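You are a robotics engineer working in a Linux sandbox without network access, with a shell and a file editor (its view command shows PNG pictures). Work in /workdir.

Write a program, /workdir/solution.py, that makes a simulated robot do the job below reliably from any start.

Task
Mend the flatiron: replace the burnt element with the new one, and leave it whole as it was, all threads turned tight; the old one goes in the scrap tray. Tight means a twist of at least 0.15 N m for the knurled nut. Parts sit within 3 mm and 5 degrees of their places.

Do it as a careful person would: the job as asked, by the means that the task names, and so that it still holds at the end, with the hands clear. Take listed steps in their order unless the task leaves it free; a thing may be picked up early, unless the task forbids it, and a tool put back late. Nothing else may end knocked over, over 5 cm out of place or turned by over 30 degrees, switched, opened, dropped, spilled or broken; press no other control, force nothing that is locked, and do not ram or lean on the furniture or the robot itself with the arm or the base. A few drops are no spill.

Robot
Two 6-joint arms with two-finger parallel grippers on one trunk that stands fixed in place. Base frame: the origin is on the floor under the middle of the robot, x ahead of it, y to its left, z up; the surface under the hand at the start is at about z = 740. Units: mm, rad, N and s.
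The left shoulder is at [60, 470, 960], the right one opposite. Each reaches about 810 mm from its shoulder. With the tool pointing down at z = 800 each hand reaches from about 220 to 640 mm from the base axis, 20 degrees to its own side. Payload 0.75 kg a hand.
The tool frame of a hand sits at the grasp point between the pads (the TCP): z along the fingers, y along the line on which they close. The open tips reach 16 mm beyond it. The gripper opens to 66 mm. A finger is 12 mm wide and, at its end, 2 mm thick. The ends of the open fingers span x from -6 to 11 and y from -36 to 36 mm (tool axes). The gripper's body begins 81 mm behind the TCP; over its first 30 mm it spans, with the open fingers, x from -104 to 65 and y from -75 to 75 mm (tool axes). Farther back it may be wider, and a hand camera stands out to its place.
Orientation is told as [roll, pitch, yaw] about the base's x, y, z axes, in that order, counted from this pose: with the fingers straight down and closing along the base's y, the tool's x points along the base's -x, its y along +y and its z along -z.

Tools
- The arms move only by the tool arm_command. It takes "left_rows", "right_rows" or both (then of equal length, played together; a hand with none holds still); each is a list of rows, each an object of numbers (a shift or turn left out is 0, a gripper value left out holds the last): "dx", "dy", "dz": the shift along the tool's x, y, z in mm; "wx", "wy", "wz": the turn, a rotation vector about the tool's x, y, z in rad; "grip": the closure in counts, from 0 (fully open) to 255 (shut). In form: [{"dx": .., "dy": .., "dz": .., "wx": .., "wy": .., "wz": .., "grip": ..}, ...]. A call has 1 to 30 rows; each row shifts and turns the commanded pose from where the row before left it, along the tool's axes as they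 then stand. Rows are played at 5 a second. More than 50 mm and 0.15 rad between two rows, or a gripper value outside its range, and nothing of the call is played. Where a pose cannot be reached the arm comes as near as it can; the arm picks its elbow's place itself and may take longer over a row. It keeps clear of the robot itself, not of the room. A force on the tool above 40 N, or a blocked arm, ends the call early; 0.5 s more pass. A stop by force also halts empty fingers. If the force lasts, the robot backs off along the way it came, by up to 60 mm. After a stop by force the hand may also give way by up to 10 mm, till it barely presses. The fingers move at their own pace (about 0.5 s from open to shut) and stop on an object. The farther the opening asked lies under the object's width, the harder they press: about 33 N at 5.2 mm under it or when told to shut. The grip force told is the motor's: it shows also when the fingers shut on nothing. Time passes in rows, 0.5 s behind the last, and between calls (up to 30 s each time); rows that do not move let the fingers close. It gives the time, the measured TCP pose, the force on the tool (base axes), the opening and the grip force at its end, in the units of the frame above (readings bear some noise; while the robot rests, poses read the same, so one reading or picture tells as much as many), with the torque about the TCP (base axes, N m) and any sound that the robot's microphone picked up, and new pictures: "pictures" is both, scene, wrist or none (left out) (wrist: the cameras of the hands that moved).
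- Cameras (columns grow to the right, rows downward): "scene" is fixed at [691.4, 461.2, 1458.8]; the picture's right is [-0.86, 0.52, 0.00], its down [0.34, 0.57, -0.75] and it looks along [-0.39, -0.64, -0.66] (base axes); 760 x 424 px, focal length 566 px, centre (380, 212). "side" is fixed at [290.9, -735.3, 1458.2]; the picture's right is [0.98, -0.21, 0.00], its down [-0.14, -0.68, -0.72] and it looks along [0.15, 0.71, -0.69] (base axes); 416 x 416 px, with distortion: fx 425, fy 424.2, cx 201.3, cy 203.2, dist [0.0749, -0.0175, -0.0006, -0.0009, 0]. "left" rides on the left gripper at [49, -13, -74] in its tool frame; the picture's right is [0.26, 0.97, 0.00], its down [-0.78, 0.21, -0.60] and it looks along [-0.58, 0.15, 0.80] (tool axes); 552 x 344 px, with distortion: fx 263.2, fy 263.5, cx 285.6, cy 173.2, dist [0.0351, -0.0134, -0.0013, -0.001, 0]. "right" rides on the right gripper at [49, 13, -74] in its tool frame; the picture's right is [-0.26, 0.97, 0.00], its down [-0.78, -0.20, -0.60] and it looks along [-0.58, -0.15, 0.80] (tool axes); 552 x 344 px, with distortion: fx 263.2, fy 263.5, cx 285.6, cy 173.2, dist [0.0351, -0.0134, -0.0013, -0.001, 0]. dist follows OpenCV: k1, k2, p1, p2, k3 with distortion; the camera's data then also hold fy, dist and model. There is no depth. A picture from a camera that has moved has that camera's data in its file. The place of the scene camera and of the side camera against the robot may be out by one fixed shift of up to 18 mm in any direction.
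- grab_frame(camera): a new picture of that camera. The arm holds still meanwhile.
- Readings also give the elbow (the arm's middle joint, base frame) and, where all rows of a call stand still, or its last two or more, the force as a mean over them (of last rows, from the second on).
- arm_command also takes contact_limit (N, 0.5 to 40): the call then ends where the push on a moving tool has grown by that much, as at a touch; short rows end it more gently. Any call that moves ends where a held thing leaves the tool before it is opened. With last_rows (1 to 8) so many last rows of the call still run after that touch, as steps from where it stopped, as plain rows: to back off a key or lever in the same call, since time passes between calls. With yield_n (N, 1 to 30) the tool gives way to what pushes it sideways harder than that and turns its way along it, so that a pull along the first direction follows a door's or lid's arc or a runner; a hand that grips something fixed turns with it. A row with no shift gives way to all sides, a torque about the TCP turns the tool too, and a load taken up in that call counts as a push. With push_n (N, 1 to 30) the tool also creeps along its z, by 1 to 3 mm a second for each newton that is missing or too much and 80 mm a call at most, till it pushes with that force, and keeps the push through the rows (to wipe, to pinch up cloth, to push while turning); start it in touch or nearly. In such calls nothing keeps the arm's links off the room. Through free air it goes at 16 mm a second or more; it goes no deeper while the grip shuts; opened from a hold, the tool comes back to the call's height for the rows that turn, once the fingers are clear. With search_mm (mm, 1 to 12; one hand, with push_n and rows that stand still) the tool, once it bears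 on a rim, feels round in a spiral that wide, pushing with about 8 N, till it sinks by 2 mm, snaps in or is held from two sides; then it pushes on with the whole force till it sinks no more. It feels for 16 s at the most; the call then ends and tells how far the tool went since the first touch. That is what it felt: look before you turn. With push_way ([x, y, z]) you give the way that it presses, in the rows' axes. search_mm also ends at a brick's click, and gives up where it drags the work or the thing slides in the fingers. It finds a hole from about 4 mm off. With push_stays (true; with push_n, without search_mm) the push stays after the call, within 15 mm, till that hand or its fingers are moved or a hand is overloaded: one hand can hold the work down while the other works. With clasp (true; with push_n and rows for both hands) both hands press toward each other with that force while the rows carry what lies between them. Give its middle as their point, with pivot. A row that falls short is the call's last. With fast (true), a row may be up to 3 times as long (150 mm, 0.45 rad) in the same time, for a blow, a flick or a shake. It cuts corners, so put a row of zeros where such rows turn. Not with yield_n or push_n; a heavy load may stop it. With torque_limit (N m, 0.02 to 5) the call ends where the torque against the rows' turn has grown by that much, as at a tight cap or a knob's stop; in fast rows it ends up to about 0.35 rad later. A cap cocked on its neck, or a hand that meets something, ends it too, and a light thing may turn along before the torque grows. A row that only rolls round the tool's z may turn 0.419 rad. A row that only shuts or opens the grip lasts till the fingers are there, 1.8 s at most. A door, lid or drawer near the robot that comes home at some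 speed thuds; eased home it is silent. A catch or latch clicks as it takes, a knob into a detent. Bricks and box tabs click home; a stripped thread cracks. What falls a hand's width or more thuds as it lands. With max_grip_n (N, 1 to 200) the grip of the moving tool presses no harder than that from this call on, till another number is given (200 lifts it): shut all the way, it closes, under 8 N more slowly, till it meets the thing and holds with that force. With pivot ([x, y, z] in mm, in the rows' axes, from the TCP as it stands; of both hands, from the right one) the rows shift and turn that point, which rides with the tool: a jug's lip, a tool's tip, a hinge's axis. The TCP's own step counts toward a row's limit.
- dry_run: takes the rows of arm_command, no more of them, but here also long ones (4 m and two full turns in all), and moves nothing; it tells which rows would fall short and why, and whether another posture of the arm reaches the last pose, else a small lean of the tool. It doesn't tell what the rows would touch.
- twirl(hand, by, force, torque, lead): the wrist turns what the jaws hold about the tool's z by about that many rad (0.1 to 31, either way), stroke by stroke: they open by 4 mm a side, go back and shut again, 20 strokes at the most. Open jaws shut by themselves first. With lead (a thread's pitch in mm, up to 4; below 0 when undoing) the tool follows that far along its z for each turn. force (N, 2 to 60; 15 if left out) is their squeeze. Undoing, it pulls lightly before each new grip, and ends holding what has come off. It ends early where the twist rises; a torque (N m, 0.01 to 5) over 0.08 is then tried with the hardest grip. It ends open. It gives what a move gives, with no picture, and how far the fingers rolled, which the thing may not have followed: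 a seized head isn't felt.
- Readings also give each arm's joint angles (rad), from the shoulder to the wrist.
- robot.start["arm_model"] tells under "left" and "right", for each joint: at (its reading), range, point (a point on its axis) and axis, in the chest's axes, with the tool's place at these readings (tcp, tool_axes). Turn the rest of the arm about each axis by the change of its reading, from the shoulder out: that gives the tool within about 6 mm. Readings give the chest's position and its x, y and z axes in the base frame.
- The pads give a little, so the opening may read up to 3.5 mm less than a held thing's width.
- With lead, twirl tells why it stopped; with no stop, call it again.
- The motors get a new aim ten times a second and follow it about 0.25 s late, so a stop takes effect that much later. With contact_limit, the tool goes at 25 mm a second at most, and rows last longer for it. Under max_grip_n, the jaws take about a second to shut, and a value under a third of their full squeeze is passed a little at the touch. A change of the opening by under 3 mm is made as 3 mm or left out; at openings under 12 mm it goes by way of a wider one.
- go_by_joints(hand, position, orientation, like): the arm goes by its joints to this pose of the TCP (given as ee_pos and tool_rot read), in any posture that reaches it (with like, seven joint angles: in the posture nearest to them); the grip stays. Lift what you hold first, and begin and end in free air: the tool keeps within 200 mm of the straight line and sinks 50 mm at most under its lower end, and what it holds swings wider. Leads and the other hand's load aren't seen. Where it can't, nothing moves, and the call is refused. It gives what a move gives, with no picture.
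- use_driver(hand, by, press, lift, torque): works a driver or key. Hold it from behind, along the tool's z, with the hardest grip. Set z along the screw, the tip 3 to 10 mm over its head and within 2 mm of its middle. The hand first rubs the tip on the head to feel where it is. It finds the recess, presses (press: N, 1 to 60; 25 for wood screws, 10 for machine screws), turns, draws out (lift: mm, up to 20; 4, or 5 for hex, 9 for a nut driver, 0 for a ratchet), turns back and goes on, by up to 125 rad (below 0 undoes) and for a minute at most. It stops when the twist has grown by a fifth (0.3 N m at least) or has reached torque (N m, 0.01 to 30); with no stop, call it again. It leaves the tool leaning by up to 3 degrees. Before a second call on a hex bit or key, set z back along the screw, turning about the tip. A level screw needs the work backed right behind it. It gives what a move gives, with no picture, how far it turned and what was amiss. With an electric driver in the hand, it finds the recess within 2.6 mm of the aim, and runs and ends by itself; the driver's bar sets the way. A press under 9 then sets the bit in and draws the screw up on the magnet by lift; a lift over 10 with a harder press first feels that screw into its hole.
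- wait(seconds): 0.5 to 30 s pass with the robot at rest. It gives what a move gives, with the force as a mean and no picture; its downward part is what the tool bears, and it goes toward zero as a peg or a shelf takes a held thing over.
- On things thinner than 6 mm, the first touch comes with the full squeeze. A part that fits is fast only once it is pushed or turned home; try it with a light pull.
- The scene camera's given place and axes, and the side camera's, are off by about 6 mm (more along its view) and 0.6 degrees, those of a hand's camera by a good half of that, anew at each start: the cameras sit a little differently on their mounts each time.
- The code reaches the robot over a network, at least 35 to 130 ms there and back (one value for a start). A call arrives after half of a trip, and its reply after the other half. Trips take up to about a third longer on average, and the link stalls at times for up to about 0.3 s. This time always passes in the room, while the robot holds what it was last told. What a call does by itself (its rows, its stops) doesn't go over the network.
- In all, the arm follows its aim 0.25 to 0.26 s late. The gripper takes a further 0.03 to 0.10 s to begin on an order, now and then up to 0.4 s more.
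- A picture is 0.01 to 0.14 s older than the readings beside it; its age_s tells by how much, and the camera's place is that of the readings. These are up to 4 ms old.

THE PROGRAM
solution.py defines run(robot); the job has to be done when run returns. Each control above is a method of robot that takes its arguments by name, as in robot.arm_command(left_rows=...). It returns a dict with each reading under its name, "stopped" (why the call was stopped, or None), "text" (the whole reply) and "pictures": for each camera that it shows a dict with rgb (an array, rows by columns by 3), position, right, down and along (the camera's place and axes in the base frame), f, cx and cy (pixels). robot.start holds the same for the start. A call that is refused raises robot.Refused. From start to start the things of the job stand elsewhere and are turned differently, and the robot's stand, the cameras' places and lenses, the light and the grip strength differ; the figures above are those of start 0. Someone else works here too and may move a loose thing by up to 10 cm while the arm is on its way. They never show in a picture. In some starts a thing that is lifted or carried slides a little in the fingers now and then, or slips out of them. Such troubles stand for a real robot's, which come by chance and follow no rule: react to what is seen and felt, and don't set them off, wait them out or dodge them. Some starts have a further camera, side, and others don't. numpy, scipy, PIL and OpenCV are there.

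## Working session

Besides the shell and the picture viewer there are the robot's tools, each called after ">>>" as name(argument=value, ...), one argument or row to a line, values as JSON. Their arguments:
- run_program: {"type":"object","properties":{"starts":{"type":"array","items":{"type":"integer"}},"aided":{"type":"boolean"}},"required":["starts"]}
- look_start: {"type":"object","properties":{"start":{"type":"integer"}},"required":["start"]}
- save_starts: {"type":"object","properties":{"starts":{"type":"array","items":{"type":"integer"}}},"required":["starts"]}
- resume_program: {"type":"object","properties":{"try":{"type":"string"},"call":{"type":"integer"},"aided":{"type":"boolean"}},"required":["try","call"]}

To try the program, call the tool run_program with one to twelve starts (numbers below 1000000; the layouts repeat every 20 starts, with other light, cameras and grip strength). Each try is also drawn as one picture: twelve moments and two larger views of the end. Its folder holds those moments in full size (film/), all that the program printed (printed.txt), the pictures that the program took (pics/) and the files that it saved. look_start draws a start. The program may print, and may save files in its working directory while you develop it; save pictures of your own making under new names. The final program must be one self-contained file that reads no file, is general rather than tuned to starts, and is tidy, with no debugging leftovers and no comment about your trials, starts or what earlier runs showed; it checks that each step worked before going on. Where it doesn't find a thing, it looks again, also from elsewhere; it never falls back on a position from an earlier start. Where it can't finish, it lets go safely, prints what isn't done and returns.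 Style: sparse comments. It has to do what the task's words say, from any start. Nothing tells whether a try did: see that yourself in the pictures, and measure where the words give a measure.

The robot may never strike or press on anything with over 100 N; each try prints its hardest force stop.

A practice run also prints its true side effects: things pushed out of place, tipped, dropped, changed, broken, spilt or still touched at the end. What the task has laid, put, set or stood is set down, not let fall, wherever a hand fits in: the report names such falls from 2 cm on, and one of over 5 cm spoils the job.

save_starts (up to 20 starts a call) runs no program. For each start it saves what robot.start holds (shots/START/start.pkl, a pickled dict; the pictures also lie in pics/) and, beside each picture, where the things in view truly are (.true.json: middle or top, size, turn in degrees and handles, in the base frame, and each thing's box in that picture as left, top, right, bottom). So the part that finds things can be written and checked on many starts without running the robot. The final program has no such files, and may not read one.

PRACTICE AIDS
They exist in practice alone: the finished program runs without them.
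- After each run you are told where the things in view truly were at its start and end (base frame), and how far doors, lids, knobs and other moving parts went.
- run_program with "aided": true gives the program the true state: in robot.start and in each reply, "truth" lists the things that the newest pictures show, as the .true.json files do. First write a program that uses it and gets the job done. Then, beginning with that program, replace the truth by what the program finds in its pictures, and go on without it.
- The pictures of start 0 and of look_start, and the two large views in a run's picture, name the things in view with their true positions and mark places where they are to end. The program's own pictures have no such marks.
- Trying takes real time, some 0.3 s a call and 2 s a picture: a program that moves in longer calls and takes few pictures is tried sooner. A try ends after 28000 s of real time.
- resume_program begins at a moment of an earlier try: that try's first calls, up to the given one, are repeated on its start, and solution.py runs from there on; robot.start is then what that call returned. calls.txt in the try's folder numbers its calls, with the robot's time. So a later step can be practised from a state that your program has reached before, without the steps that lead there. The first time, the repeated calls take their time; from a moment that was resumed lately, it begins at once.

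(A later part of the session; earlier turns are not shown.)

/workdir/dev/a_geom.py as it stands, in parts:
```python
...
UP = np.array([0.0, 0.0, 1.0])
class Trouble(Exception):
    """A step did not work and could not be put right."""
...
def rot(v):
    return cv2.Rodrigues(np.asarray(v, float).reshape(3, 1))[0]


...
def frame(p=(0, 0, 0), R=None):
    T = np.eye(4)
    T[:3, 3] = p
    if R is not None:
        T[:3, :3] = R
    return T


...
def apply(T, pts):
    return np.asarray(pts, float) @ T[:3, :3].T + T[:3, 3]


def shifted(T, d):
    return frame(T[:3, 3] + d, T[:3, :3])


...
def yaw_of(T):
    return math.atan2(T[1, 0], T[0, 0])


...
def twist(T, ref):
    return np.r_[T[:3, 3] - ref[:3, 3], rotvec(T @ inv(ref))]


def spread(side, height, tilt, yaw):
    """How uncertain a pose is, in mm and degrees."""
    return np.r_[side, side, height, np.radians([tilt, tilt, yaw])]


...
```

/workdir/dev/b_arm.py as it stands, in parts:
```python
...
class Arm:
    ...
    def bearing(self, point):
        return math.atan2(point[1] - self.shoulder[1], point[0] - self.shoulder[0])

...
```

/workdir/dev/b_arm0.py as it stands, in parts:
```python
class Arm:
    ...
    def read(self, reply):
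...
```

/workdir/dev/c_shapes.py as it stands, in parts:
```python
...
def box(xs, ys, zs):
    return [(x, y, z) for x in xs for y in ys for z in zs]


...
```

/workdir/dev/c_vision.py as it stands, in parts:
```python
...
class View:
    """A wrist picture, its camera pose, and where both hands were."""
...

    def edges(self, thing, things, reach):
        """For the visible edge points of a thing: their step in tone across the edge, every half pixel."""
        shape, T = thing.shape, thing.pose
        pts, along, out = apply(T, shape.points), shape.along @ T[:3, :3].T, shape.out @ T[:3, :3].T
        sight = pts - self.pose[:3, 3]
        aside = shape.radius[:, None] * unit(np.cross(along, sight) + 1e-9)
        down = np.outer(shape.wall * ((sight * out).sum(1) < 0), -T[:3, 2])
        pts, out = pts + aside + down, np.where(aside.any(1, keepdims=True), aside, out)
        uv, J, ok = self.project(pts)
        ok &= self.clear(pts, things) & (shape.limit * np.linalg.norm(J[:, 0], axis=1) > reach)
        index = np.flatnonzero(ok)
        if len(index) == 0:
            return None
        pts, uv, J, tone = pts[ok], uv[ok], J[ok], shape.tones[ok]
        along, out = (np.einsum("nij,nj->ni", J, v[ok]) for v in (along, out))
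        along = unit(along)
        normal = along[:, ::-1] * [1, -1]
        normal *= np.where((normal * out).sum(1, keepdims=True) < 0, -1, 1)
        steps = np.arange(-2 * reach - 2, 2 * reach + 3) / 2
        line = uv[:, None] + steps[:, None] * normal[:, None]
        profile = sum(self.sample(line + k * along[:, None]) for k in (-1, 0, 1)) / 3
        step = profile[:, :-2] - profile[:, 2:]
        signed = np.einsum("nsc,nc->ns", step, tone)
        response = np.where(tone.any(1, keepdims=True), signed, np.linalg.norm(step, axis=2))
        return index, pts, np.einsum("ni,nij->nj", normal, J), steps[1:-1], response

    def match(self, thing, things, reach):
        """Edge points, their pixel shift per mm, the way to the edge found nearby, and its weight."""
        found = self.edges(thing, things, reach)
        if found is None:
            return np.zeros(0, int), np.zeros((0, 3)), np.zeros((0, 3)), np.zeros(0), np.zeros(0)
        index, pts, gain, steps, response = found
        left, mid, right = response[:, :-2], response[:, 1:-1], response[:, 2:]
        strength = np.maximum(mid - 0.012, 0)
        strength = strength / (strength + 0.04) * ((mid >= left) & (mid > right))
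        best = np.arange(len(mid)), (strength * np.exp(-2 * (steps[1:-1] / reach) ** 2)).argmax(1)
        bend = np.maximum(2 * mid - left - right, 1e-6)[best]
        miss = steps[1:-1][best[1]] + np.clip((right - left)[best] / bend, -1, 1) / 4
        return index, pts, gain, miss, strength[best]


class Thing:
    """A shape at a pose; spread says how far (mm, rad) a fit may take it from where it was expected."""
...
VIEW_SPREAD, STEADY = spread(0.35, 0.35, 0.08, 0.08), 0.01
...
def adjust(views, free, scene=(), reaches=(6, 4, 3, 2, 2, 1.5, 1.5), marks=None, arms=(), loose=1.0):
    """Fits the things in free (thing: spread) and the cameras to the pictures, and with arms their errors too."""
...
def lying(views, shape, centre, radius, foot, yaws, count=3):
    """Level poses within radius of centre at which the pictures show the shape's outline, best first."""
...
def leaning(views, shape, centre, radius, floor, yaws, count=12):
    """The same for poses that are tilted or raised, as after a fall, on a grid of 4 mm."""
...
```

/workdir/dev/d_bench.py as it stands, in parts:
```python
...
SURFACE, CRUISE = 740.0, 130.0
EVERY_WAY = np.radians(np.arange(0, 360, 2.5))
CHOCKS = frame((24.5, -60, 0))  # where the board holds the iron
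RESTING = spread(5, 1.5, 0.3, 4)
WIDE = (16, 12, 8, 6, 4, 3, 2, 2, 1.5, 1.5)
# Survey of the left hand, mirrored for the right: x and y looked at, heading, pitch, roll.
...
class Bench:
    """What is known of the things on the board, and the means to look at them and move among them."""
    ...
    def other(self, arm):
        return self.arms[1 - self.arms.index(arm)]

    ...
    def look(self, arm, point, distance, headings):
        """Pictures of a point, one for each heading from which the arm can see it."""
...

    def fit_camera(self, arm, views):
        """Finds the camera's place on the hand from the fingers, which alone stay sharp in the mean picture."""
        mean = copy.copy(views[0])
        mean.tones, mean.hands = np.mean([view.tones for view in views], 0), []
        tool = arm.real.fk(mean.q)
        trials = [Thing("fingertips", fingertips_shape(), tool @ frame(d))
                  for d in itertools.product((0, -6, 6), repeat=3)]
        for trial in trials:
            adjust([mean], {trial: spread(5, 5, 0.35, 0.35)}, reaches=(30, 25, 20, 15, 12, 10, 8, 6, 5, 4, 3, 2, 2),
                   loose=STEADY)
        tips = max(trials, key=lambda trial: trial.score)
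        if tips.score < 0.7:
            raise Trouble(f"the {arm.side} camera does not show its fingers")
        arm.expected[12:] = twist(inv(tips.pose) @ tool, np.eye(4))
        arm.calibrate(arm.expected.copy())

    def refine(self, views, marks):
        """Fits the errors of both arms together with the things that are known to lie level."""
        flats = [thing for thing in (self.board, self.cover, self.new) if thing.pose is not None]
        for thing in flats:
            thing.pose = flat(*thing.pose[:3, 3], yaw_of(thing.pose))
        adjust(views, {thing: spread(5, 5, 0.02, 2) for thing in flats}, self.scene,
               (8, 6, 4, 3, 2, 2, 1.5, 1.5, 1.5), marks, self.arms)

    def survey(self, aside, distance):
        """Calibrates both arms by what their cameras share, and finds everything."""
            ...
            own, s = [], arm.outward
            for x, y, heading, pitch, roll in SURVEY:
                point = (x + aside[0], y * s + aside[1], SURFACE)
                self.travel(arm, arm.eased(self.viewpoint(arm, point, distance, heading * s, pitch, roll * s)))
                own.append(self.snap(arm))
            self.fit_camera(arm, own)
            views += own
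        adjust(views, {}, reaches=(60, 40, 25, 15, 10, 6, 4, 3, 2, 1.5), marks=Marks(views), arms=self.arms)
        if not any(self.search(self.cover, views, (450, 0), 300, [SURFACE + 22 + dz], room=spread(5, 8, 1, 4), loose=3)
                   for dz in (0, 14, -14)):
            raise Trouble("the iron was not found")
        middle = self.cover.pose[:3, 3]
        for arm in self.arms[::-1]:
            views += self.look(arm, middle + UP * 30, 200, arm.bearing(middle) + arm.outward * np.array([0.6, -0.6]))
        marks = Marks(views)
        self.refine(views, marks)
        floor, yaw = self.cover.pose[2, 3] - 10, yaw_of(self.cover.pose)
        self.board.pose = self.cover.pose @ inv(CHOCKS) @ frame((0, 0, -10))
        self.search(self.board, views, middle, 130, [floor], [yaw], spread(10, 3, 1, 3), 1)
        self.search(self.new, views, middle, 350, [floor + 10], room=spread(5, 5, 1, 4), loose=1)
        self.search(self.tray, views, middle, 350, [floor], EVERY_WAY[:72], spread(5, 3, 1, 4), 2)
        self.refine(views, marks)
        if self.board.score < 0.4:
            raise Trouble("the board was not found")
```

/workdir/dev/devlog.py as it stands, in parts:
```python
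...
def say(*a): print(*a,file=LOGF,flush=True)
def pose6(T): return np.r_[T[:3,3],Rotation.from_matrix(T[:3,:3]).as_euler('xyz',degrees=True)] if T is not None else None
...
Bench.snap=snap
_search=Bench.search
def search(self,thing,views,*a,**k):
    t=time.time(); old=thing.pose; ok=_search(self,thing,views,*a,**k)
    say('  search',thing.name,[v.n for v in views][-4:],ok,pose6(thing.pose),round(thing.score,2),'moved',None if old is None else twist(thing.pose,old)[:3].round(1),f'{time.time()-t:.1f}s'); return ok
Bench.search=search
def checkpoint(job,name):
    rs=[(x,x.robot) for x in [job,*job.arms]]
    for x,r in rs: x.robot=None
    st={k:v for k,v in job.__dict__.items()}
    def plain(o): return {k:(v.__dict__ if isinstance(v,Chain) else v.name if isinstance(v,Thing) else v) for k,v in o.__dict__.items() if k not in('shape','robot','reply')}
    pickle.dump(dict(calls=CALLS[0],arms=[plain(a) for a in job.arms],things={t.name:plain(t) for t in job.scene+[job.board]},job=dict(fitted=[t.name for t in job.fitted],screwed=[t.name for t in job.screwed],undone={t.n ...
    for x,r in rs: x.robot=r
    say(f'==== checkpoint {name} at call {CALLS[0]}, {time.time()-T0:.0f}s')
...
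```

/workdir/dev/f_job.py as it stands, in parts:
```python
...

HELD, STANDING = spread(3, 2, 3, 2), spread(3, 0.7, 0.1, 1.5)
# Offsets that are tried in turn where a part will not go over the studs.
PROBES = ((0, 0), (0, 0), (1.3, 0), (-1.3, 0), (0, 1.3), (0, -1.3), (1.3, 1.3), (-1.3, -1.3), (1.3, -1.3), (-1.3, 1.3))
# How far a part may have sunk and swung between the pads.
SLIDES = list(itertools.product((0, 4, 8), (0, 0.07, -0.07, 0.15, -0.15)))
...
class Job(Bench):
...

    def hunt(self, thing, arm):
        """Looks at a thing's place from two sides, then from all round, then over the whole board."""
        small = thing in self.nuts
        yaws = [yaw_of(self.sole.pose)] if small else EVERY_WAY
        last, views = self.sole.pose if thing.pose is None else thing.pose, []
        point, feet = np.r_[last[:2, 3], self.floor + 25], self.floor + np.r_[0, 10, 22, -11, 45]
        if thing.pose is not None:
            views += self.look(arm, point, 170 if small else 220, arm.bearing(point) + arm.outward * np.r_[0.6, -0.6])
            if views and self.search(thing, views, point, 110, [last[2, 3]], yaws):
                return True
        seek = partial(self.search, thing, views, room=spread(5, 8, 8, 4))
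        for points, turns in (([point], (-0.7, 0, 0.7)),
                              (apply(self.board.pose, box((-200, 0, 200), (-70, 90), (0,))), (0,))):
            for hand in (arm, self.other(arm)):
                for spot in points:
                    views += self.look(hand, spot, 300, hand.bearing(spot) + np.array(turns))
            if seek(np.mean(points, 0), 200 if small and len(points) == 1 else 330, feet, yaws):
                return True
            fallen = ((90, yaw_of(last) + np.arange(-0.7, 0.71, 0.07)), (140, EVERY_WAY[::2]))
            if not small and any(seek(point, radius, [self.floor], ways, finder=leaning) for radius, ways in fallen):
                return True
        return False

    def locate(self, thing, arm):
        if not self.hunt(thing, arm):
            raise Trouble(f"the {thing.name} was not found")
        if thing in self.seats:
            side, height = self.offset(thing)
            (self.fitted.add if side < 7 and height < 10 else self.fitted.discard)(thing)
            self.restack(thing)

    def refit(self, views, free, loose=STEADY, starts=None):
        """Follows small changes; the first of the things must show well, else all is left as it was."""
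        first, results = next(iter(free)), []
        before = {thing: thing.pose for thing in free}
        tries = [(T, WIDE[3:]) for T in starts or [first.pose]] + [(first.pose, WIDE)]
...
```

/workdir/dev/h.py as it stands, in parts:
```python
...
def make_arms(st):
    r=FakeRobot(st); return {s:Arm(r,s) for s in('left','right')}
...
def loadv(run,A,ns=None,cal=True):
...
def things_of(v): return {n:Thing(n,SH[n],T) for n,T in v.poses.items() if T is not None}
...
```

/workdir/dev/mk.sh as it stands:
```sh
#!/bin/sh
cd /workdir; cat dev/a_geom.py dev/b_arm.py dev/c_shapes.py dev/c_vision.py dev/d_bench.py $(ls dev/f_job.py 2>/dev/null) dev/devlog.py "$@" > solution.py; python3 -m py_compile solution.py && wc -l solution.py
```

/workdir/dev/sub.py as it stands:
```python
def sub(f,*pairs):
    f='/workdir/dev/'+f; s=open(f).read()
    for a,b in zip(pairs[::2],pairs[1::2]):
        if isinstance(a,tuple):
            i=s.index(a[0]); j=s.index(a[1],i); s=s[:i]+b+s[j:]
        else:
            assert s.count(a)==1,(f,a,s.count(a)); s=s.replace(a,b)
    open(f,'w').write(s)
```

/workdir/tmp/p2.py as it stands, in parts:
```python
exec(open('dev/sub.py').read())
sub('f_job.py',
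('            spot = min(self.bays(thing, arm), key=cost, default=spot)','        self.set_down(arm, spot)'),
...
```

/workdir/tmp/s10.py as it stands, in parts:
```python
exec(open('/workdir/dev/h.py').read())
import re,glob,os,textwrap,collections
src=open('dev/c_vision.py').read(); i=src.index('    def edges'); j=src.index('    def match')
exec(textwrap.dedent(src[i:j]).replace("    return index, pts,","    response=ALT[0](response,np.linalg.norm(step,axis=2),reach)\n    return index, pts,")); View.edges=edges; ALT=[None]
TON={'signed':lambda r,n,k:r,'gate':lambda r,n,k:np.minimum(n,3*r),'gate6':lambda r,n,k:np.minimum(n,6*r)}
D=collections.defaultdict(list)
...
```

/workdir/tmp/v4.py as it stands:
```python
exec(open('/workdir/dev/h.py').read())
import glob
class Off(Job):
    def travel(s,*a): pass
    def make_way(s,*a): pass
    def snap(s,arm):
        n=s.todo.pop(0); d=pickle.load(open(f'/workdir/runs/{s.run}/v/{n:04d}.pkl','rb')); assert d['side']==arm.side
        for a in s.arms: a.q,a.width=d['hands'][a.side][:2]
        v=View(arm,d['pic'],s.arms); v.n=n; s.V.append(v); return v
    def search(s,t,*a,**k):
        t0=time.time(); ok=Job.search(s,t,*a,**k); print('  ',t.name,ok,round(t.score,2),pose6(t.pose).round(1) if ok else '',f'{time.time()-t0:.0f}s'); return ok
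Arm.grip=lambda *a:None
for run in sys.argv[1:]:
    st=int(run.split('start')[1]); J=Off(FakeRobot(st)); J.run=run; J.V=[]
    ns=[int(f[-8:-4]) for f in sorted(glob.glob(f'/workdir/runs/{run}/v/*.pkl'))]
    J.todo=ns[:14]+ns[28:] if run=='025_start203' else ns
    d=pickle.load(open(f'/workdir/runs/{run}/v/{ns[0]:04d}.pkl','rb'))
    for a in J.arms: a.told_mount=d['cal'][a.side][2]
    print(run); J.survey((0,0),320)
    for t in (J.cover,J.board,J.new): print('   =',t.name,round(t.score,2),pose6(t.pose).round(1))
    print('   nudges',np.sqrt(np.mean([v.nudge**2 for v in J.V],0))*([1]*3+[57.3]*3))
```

```bash
cd /workdir && (python3 tmp/plan.py 0 1 5 7 > tmp/o0 2>&1 &) ; timeout 560 python3 tmp/plan.py 9 12 15 > tmp/o1 2>&1; cat tmp/o0 tmp/o1
```

```text
9 470 0 36s
    cover    0.58 l pitch 20 M 11.1 10.4 j3 1.00 1.22 to [-198.   72.    0.]
    pressure 1.50 r pitch 32 M 11.4 9.3 j3 1.49 1.97 to [243.  10. -90.]
    burnt el 0.77 r pitch 24 M 9.4 10.4 j3 1.26 0.86 to [ 66.  58. -26.]
    new elem 0.15 l pitch 4 M 7.0 9.9 j3 1.87 0.93 to [ 24. -60.   0.]
    pressure 1.49 r pitch 32 M 9.3 11.4 j3 1.97 1.49 to [ 24. -60.   0.]
    cover    0.58 l pitch 20 M 10.4 11.1 j3 1.22 1.00 to [ 24. -60.   0.]
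    burnt el 0.78 r pitch 24 M 10.4 8.2 j3 0.86 1.65 to [243.  10. -90.]
    front nu 0.10 r pitch 0 M 8.0 8.7 j3 1.60 1.33 to [102. -60.   0.]
    rear nut 0.06 l pitch 0 M 9.3 9.4 j3 1.18 1.08 to [-53. -60.   0.]
12 520 -100 28s
    cover    2.53 r pitch 44 M 9.3 11.5 j3 1.66 0.93 to [36. 72.  0.]
    pressure 0.45 r pitch 16 M 11.1 9.9 j3 1.44 1.75 to [243.  10. -90.]
    burnt el 1.20 l pitch 32 M 10.6 10.0 j3 0.72 1.05 to [-204.   72.    0.]
    new elem 1.19 l pitch 32 M 7.9 10.6 j3 1.77 0.72 to [ 24. -60.   0.]
    pressure 0.44 r pitch 16 M 9.9 11.1 j3 1.75 1.44 to [ 24. -60.   0.]
    cover    2.54 r pitch 44 M 11.5 9.3 j3 0.93 1.66 to [ 24. -60.   0.]
    burnt el 1.54 l pitch 40 M 9.5 10.8 j3 1.31 0.72 to [-45.  56.   0.]
    burnt el 1.18 r pitch 32 M 10.6 8.6 j3 0.78 1.52 to [243.  10. -90.]
    front nu 0.10 r pitch 0 M 7.4 8.2 j3 1.77 1.48 to [102. -60.   0.]
    rear nut 0.79 l pitch 24 M 10.0 10.2 j3 1.00 0.87 to [-53. -60.   0.]
15 470 -50 21s
    cover    1.60 l pitch 44 M 11.2 10.5 j3 1.16 1.30 to [-198.   72.    0.]
    pressure 0.38 r pitch 12 M 11.2 9.5 j3 1.42 1.82 to [243.  10. -90.]
    burnt el 0.49 r pitch 16 M 9.1 10.2 j3 1.34 0.90 to [ 66.  58. -26.]
    new elem 0.44 l pitch 16 M 7.1 10.0 j3 1.90 0.95 to [ 24. -60.   0.]
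    pressure 0.37 r pitch 12 M 9.5 11.2 j3 1.82 1.42 to [ 24. -60.   0.]
    cover    1.60 l pitch 44 M 10.5 11.2 j3 1.30 1.16 to [ 24. -60.   0.]
    burnt el 0.49 r pitch 16 M 10.2 8.0 j3 0.90 1.67 to [243.  10. -90.]
    front nu 0.10 r pitch 0 M 7.3 8.1 j3 1.79 1.53 to [102. -60.   0.]
    rear nut 0.23 l pitch 8 M 9.6 9.7 j3 1.07 1.00 to [-53. -60.  45.]
```

```bash
cd /workdir && sleep 20; cat tmp/o0
```

```text
0 420 -100 28s
    cover    2.17 l pitch 52 M 11.3 10.1 j3 1.20 1.49 to [-198.   72.    0.]
    pressure 0.21 r pitch 8 M 9.7 11.0 j3 1.73 1.45 to [ 66.  58. -26.]
    burnt el 0.05 r pitch 0 M 8.5 7.5 j3 1.45 1.75 to [243.  10. -90.]
    new elem 0.56 l pitch 20 M 6.8 10.1 j3 1.99 0.94 to [ 24. -60.   0.]
    pressure 0.22 r pitch 8 M 11.0 9.7 j3 1.45 1.73 to [ 24. -60.   0.]
    cover    2.17 l pitch 52 M 10.1 11.3 j3 1.49 1.20 to [ 24. -60.   0.]
    front nu 0.09 r pitch 0 M 6.1 6.8 j3 2.09 1.87 to [102. -60.   0.]
    rear nut 0.28 r pitch 8 M 10.0 8.5 j3 0.92 1.43 to [-53. -60.   0.]
1 420 0 30s
    cover    0.22 l pitch 8 M 11.0 9.7 j3 0.95 1.38 to [-198.   72.    0.]
    pressure 1.46 r pitch 40 M 10.5 11.3 j3 1.75 1.62 to [ 66.  58. -26.]
    burnt el 0.14 r pitch 4 M 9.8 8.0 j3 0.97 1.62 to [243.  10. -90.]
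    new elem 0.05 l pitch 0 M 6.4 9.5 j3 2.02 1.08 to [ 24. -60.   0.]
    pressure 1.47 r pitch 40 M 11.3 10.5 j3 1.62 1.75 to [ 24. -60.   0.]
    cover    0.23 l pitch 8 M 9.7 11.0 j3 1.38 0.95 to [ 24. -60.   0.]
    front nu 0.10 r pitch 0 M 7.5 8.1 j3 1.74 1.52 to [102. -60.   0.]
    rear nut 0.06 l pitch 0 M 8.6 8.8 j3 1.40 1.29 to [-53. -60.   0.]
5 520 0 21s
    cover    1.44 l pitch 40 M 11.2 11.1 j3 1.10 1.04 to [-198.   72.    0.]
    pressure 6.40 r pitch 36 M 12.1 10.1 j3 1.32 1.83 to [243.  10. -90.]
    burnt el 1.21 r pitch 32 M 9.7 10.7 j3 1.19 0.71 to [ 66.  58. -26.]
    new elem 0.39 l pitch 12 M 7.4 10.0 j3 1.80 0.92 to [ 24. -60.   0.]
    pressure 6.39 r pitch 36 M 10.1 12.1 j3 1.83 1.32 to [ 24. -60.   0.]
    cover    1.44 l pitch 40 M 11.1 11.2 j3 1.04 1.10 to [ 24. -60.   0.]
    burnt el 1.34 r pitch 36 M 10.7 8.4 j3 0.71 1.66 to [243.  10. -90.]
    front nu 0.10 r pitch 0 M 8.6 9.4 j3 1.43 1.09 to [102. -60.   0.]
    rear nut 0.21 l pitch 4 M 9.9 9.8 j3 0.92 0.92 to [-53. -60.  45.]
7 420 50 21s
    cover    1.35 l pitch 36 M 9.2 11.3 j3 1.68 1.05 to [36. 72.  0.]
    pressure 0.56 l pitch 20 M 11.1 10.3 j3 1.49 1.63 to [-204.   72.    0.]
    burnt el 0.45 r pitch 16 M 10.0 8.2 j3 0.97 1.61 to [243.  10. -90.]
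    new elem 0.05 l pitch 0 M 5.9 8.8 j3 2.13 1.35 to [ 24. -60.   0.]
    pressure 0.57 l pitch 20 M 10.3 11.1 j3 1.63 1.49 to [ 24. -60.   0.]
    cover    1.36 l pitch 36 M 11.3 9.2 j3 1.05 1.68 to [ 24. -60.   0.]
    front nu 0.10 r pitch 0 M 8.2 8.8 j3 1.53 1.28 to [102. -60.   0.]
    rear nut 0.06 l pitch 0 M 8.0 8.1 j3 1.59 1.52 to [-53. -60.   0.]
```

```bash
cd /workdir && cat > tmp/s11.py <<'EOF'
# false refit scores when the thing has been moved (approach views)
exec(open('/workdir/dev/h.py').read())
import re,glob,os,textwrap,collections
src=open('dev_bak3/c_vision.py').read(); i=src.index('    def edges'); j=src.index('    def match')
exec(textwrap.dedent(src[i:j]).replace("    return index, pts,","    response=ALT[0](response,np.linalg.norm(step,axis=2),reach)\n    return index, pts,")); View.edges=edges; ALT=[None]
TON={'signed':lambda r,n,k:r,'gate3':lambda r,n,k:np.minimum(n,3*r),'gate6':lambda r,n,k:np.minimum(n,6*r)}
class J(Job):
    def __init__(s,S): s.S=S; s.board=S['board']
    scene=property(lambda s:[t for n,t in s.S.items() if n!='board'])
D=collections.defaultdict(list); rng=np.random.default_rng(0)
for f in sorted(glob.glob('runs/028*/log.txt'))[int(sys.argv[1])::2]:
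    run=f.split('/')[1]; A=make_arms(int(run[-3:]))
    for m in re.finditer(r'refit \[(\d+)\] True (cover|pressure plate|new element|burnt element|front nut|rear nut) (\S+)/',open(f).read()):
        n=int(m.group(1)); name=m.group(2); V=loadv(run,A,[n])
        if not V or V[0].hs[V[0].arm.side][2]: continue
        S=things_of(V[0])
        if np.hypot(*(S[name].pose-S['sole'].pose)[:2,3])<60: continue
        for d in (0,8,15,25,50):
            a=rng.uniform(0,6.3); out=[]
            for k,al in TON.items():
                ALT[0]=al; S=things_of(V[0]); t=S[name]; T=t.pose; t.pose=shifted(T,(d*math.cos(a),d*math.sin(a),0))
                J(S).refit(V,{t:spread(2,.3,.1,.7)}); out+=[t.score,np.hypot(*(t.pose-T)[:2,3])]
            D[name[-3:] if 'nut' in name else name,d].append(out)
for k,x in sorted(D.items()):
    x=np.array(x); s=x[:,0::2]; e=x[:,1::2]
    print(k,len(x),'right',((e<5)&(s>.45)).sum(0),'minscore',np.where(e<5,s,1).min(0),'false>.45',((e>=5)&(s>.45)).sum(0),'max false',np.where(e>=5,s,0).max(0))
EOF
(python3 tmp/s11.py 0 > tmp/o0 2>&1 &); timeout 560 python3 tmp/s11.py 1 > tmp/o1 2>&1; sleep 5; cat tmp/o0 tmp/o1
```

```text
('burnt element', 0) 8 right [8 8 8] minscore [0.65 0.68 0.68] false>.45 [0 0 0] max false [0. 0. 0.]
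('burnt element', 8) 8 right [1 2 2] minscore [0.5  0.49 0.48] false>.45 [2 2 2] max false [0.62 0.62 0.62]
('burnt element', 15) 8 right [0 0 0] minscore [1. 1. 1.] false>.45 [3 2 2] max false [0.48 0.48 0.48]
('burnt element', 25) 8 right [0 0 0] minscore [1. 1. 1.] false>.45 [0 1 0] max false [0.43 0.46 0.45]
('burnt element', 50) 8 right [0 0 0] minscore [1. 1. 1.] false>.45 [0 0 0] max false [0.33 0.38 0.38]
('cover', 0) 12 right [11 11 11] minscore [0.66 0.49 0.47] false>.45 [1 1 1] max false [0.97 0.97 0.97]
('cover', 8) 12 right [3 3 3] minscore [0.75 0.67 0.65] false>.45 [1 1 1] max false [0.59 0.54 0.53]
('cover', 15) 12 right [0 0 0] minscore [1. 1. 1.] false>.45 [0 0 0] max false [0.24 0.24 0.25]
('cover', 25) 12 right [0 0 0] minscore [1. 1. 1.] false>.45 [0 0 0] max false [0.2  0.22 0.27]
('cover', 50) 12 right [0 0 0] minscore [1. 1. 1.] false>.45 [0 0 0] max false [0.2  0.27 0.26]
('new element', 0) 6 right [6 6 6] minscore [0.73 0.8  0.82] false>.45 [0 0 0] max false [0. 0. 0.]
('new element', 8) 6 right [2 1 1] minscore [0.83 0.51 0.52] false>.45 [1 3 2] max false [0.49 0.48 0.48]
('new element', 15) 6 right [0 0 0] minscore [1. 1. 1.] false>.45 [0 1 1] max false [0.39 0.49 0.51]
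('new element', 25) 6 right [0 0 0] minscore [1. 1. 1.] false>.45 [0 0 0] max false [0.39 0.43 0.43]
('new element', 50) 6 right [0 0 0] minscore [1. 1. 1.] false>.45 [0 0 0] max false [0.3  0.36 0.38]
('nut', 0) 22 right [21 21 21] minscore [0.44 0.22 0.28] false>.45 [0 0 0] max false [0. 0. 0.]
('nut', 8) 22 right [0 0 0] minscore [1. 1. 1.] false>.45 [0 0 0] max false [0.26 0.32 0.34]
('nut', 15) 22 right [0 0 0] minscore [1. 1. 1.] false>.45 [0 0 0] max false [0.2  0.28 0.27]
('nut', 25) 22 right [0 0 0] minscore [1. 1. 1.] false>.45 [0 0 0] max false [0.18 0.21 0.24]
('nut', 50) 22 right [0 0 0] minscore [1. 1. 1.] false>.45 [0 0 0] max false [0.06 0.24 0.23]
('pressure plate', 0) 10 right [10 10 10] minscore [0.48 0.5  0.48] false>.45 [0 0 0] max false [0. 0. 0.]
('pressure plate', 8) 10 right [1 2 2] minscore [0.56 0.45 0.52] false>.45 [0 0 0] max false [0.36 0.35 0.3 ]
('pressure plate', 15) 10 right [0 0 0] minscore [1. 1. 1.] false>.45 [0 1 1] max false [0.32 0.6  0.55]
('pressure plate', 25) 10 right [0 0 0] minscore [1. 1. 1.] false>.45 [0 0 0] max false [0.2  0.25 0.25]
('pressure plate', 50) 10 right [0 0 0] minscore [1. 1. 1.] false>.45 [0 0 0] max false [0.17 0.22 0.22]
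('burnt element', 0) 13 right [12 12 12] minscore [0.44 0.44 0.45] false>.45 [0 0 0] max false [0. 0. 0.]
('burnt element', 8) 13 right [1 0 0] minscore [0.54 1.   1.  ] false>.45 [6 9 8] max false [0.67 0.64 0.65]
('burnt element', 15) 13 right [0 0 0] minscore [1. 1. 1.] false>.45 [0 0 0] max false [0.38 0.42 0.4 ]
('burnt element', 25) 13 right [0 0 0] minscore [1. 1. 1.] false>.45 [0 0 0] max false [0.42 0.44 0.45]
('burnt element', 50) 13 right [0 0 0] minscore [1. 1. 1.] false>.45 [0 0 0] max false [0.31 0.33 0.35]
('cover', 0) 10 right [10 10 10] minscore [0.72 0.7  0.63] false>.45 [0 0 0] max false [0. 0. 0.]
('cover', 8) 10 right [4 4 4] minscore [0.65 0.65 0.65] false>.45 [0 0 0] max false [0.45 0.45 0.45]
('cover', 15) 10 right [0 0 0] minscore [1. 1. 1.] false>.45 [0 0 1] max false [0.42 0.45 0.45]
('cover', 25) 10 right [0 0 0] minscore [1. 1. 1.] false>.45 [0 0 0] max false [0.32 0.29 0.32]
('cover', 50) 10 right [0 0 0] minscore [1. 1. 1.] false>.45 [0 0 0] max false [0.17 0.19 0.19]
('new element', 0) 5 right [5 5 5] minscore [0.75 0.78 0.8 ] false>.45 [0 0 0] max false [0. 0. 0.]
('new element', 8) 5 right [0 1 1] minscore [1.   0.77 0.78] false>.45 [2 2 2] max false [0.52 0.59 0.59]
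('new element', 15) 5 right [0 0 0] minscore [1. 1. 1.] false>.45 [0 0 0] max false [0.34 0.32 0.34]
('new element', 25) 5 right [0 0 0] minscore [1. 1. 1.] false>.45 [0 0 0] max false [0.09 0.14 0.14]
('new element', 50) 5 right [0 0 0] minscore [1. 1. 1.] false>.45 [0 0 0] max false [0.37 0.36 0.36]
('nut', 0) 20 right [20 20 20] minscore [0.68 0.7  0.7 ] false>.45 [0 0 0] max false [0. 0. 0.]
('nut', 8) 20 right [0 0 0] minscore [1. 1. 1.] false>.45 [0 0 0] max false [0.2  0.25 0.28]
('nut', 15) 20 right [0 0 0] minscore [1. 1. 1.] false>.45 [0 0 0] max false [0.33 0.4  0.33]
('nut', 25) 20 right [0 0 0] minscore [1. 1. 1.] false>.45 [0 0 0] max false [0.17 0.26 0.22]
('nut', 50) 20 right [0 0 0] minscore [1. 1. 1.] false>.45 [0 0 0] max false [0.13 0.19 0.23]
('pressure plate', 0) 9 right [9 9 8] minscore [0.45 0.47 0.45] false>.45 [0 0 0] max false [0. 0. 0.]
('pressure plate', 8) 9 right [4 4 4] minscore [0.56 0.64 0.64] false>.45 [0 0 0] max false [0.37 0.44 0.43]
('pressure plate', 15) 9 right [0 0 0] minscore [1. 1. 1.] false>.45 [0 0 0] max false [0.2  0.29 0.29]
('pressure plate', 25) 9 right [0 0 0] minscore [1. 1. 1.] false>.45 [0 0 0] max false [0.14 0.16 0.19]
('pressure plate', 50) 9 right [0 0 0] minscore [1. 1. 1.] false>.45 [0 0 0] max false [0.17 0.25 0.22]
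```

```bash
cd /workdir && cat > tmp/p.py <<'EOF'
exec(open('dev/sub.py').read())
sub('c_vision.py','''        signed = np.einsum("nsc,nc->ns", step, tone)
        response = np.where(tone.any(1, keepdims=True), signed, np.linalg.norm(step, axis=2))
''','''        size, signed = np.linalg.norm(step, axis=2), np.einsum("nsc,nc->ns", step, tone)
        response = np.where(tone.any(1, keepdims=True), np.minimum(size, 6 * signed), size)
''')
sub('d_bench.py',('    def search(','    def fit_camera'),'''    def weigh(self, thing, views, poses, room, loose=STEADY):
        """Fits the thing to the pictures from each of the poses, and gives the best score with its pose."""
        others = [other for other in self.scene if other is not thing]
        near = lambda a, b: a.pose is not None and np.hypot(*(a.pose - b.pose)[:2, 3]) < 15
        taken = [other for other in others if not near(thing, other) and other.shape.grip]
        best = 0, poses[0]
        for pose in poses + [thing.pose] * (thing.pose is not None):
            trial = Thing(thing.name, thing.shape, pose)
            adjust(views, {trial: room}, others, WIDE[2:], loose=loose)
            for view in views:
                view.nudge = np.zeros(6)
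            if (trial.score > best[0] and trial.seen > min(0.4 * len(thing.shape.points), 90)
                    and not any(near(trial, other) for other in taken)):
                best = trial.score, trial.pose
        return best

    def search(self, thing, views, centre, radius, foot, room, loose, yaws=EVERY_WAY):
        """Sets the thing to the level pose near centre that suits the pictures best, if that suits them well."""
        score, pose = self.weigh(thing, views, lying(views, thing.shape, centre, radius, foot, yaws), room, loose)
        if score > 0.55:
            thing.pose = pose
        return score > 0.55

''',
'''        if not any(self.search(self.cover, views, (450, 0), 300, [SURFACE + 22 + dz], room=spread(5, 8, 1, 4), loose=3)
''','''        if not any(self.search(self.cover, views, (450, 0), 300, SURFACE + 22 + dz, spread(5, 8, 1, 4), 3)
''',
('        self.search(self.board, views','        self.refine(views, marks)\n        if self.board.score'),
'''        self.search(self.board, views, middle, 130, floor, spread(10, 3, 1, 3), 1, [yaw])
        self.search(self.new, views, middle, 350, floor + 10, spread(5, 5, 1, 4), 1)
        self.search(self.tray, views, middle, 350, floor, spread(5, 3, 1, 4), 2, EVERY_WAY[:72])
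''',
'''RESTING = spread(5, 1.5, 0.3, 4)
''','')
sub('f_job.py','''HELD, STANDING = spread(3, 2, 3, 2), spread(3, 0.7, 0.1, 1.5)
''','''HELD, STANDING = spread(3, 2, 3, 2), spread(3, 0.7, 0.1, 1.5)
RESTING, ASKEW = spread(5, 1.5, 0.3, 4), spread(5, 8, 8, 4)
PROPPED = [frame(4 * UP, rot(tilt)) for tilt in box((0, -0.06, 0.06), (0, -0.04, 0.04), (0,))]
''',
('    def hunt(','        if thing in self.seats:\n            side, height'),'''    def hunt(self, thing, arm):
        """Likely poses of a thing, as seen from two sides, then from all round, then over the whole board."""
        small = thing in self.nuts
        yaws = [yaw_of(self.sole.pose)] if small else EVERY_WAY
        last, views = self.sole.pose if thing.pose is None else thing.pose, []
        point = np.r_[last[:2, 3], self.floor + 25]
        if thing.pose is not None:
            views += self.look(arm, point, 170 if small else 220, arm.bearing(point) + arm.outward * np.r_[0.6, -0.6])
        if views:
            yield views, lying(views, thing.shape, point, 110, last[2, 3], yaws), RESTING
        for spots, turns in (([point], (-0.7, 0, 0.7)),
                             (apply(self.board.pose, box((-200, 0, 200), (-70, 90), (0,))), (0,))):
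            for hand in (arm, self.other(arm)):
                for spot in spots:
                    views += self.look(hand, spot, 300, hand.bearing(spot) + np.array(turns))
            area = np.mean(spots, 0), 200 if small and len(spots) == 1 else 330
            yield views, [T for dz in (0, 10, 22, -11, 45)
                          for T in lying(views, thing.shape, *area, self.floor + dz, yaws)], ASKEW
            for radius, ways in ((90, yaw_of(last) + np.arange(-0.7, 0.71, 0.07)), (140, EVERY_WAY[::2])):
                if not small:
                    yield views, leaning(views, thing.shape, point, radius, self.floor, ways), ASKEW

    def locate(self, thing, arm):
        score, hints = 0, []
        for views, poses, room in self.hunt(thing, arm):
            score, pose = self.weigh(thing, views, poses + hints, room)
            if score < 0.62:
                score, pose = self.weigh(thing, views, [pose] + [pose @ T for T in PROPPED], ASKEW)
            if score > 0.62:
                break
            hints.append(pose)
        if score < 0.45:
            raise Trouble(f"the {thing.name} was not found")
        thing.pose = pose
''')
sub('devlog.py',('_search=Bench.search','def checkpoint'),'''_weigh=Bench.weigh
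def weigh(self,thing,views,*a,**k):
    t=time.time(); old=thing.pose; sc,T=_weigh(self,thing,views,*a,**k)
    say('  search',thing.name,[v.n for v in views][-4:],sc>.55,pose6(T),round(sc,2),'moved',None if old is None else twist(T,old)[:3].round(1),f'{time.time()-t:.1f}s'); return sc,T
Bench.weigh=weigh
''')
EOF
python3 tmp/p.py
python3 - <<'EOF'
s=open('/workdir/tmp/v4.py').read()
i=s.index('    def search'); j=s.index('Arm.grip')
s=s[:i]+'''    def weigh(s,t,*a,**k):
        t0=time.time(); sc,T=Job.weigh(s,t,*a,**k); s.out.append(f'{t.name[:5]} {sc:.2f} {pose6(T)[[0,1,2,5]].round(1)}'); return sc,T
'''+s[j:]
s=s[:s.index('    print(run); J.survey')]+'''    J.out=[]; J.survey((0,0),320); print(run[-3:],*J.out,'|',*[f'{t.score:.2f}' for t in (J.cover,J.board,J.new)],flush=True)
'''
open('/workdir/tmp/v4.py','w').write(s)
EOF
cd /workdir; R=$(ls runs | grep 028_); (python3 tmp/v4.py $(echo $R | cut -d' ' -f1-6) > tmp/o0 2>&1 &); timeout 570 python3 tmp/v4.py $(echo $R | cut -d' ' -f7-12) > tmp/o1 2>&1; cat tmp/o0 tmp/o1
```

```text
243 cover 0.93 [358.8 -30.5 761.3 -90.9] board 0.76 [419.5  -6.  752.6 -90.7] new e 0.97 [362.8 209.  763.4 -90.6] scrap 0.86 [ 417.4 -248.6  750.3   -0.6] | 0.93 0.86 0.97
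245 cover 0.89 [454.4 -21.4 760.2 -89.9] board 0.72 [514.1   5.1 750.7 -89.7] new e 0.93 [453.6 218.  762.1 -89.6] scrap 0.82 [ 516.1 -238.3  750.3    0.4] | 0.88 0.83 0.93
247 cover 0.96 [354.6  25.2 762.  -89.9] board 0.80 [413.8  50.9 751.5 -89.9] new e 0.95 [353.9 265.3 761.9 -89.8] scrap 0.89 [ 414.5 -191.1  750.2    0.1] | 0.94 0.90 0.96
252 cover 0.93 [ 457.4 -122.1  767.3  -89.9] board 0.75 [517.  -96.4 752.5 -89.9] new e 0.97 [457.2 117.  763.3 -89.8] scrap 0.82 [ 518.4 -338.6  752.     0.3] | 0.93 0.81 0.97
254 cover 0.88 [ 465.5 -117.3  767.6  -89.6] board 0.73 [523.1 -90.5 752.4 -89.4] new e 0.95 [461.5 121.8 763.1 -89.3] scrap 0.72 [ 528.1 -331.6  751.1    0.5] | 0.88 0.79 0.95
256 cover 0.85 [406.4 -75.9 764.1 -90.5] board 0.74 [467.7 -60.9 753.9 -90.2] new e 0.91 [408.6 163.2 763.5 -90.2] scrap 0.80 [ 467.  -291.7  750.9   -0.2] | 0.86 0.78 0.91
300 cover 0.90 [ 362.2 -121.5  762.3  -89.6] board 0.81 [421.1 -94.7 752.1 -89.6] new e 0.97 [360.4 118.5 762.9 -89.5] scrap 0.68 [ 423.9 -334.5  751.4    0.3] | 0.91 0.81 0.97
301 cover 0.90 [350.6 -23.1 760.8 -90.2] board 0.79 [411.9   2.  752.  -90.2] new e 0.95 [353.2 216.2 762.7 -90.1] scrap 0.81 [ 413.  -240.6  750.7   -0. ] | 0.89 0.86 0.95
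305 cover 0.91 [455.4 -23.  763.1 -89.8] board 0.72 [514.8   3.4 751.6 -89.7] new e 0.96 [454.3 217.  762.5 -89.6] scrap 0.85 [ 516.7 -239.   751.3    0.4] | 0.91 0.83 0.96
307 cover 0.93 [354.5  26.  761.  -90. ] board 0.80 [414.   51.5 752.4 -89.9] new e 0.93 [354.2 265.8 762.5 -89.9] scrap 0.87 [ 415.1 -190.2  750.8    0.1] | 0.91 0.91 0.93
312 cover 0.90 [ 457.9 -122.   767.1  -89.9] board 0.71 [ 515.9 -122.1  750.9  -89.9] new e 0.97 [456.7 116.7 763.4 -89.8] scrap 0.73 [ 518.1 -338.   752.5    0.1] | 0.89 0.69 0.97
314 cover 0.85 [ 464.7 -117.7  767.5  -89.3] board 0.70 [522.6 -91.6 752.2 -89.4] new e 0.92 [461.3 120.9 762.7 -89.3] scrap 0.80 [ 526.  -334.3  751.8    0.4] | 0.85 0.76 0.92
```

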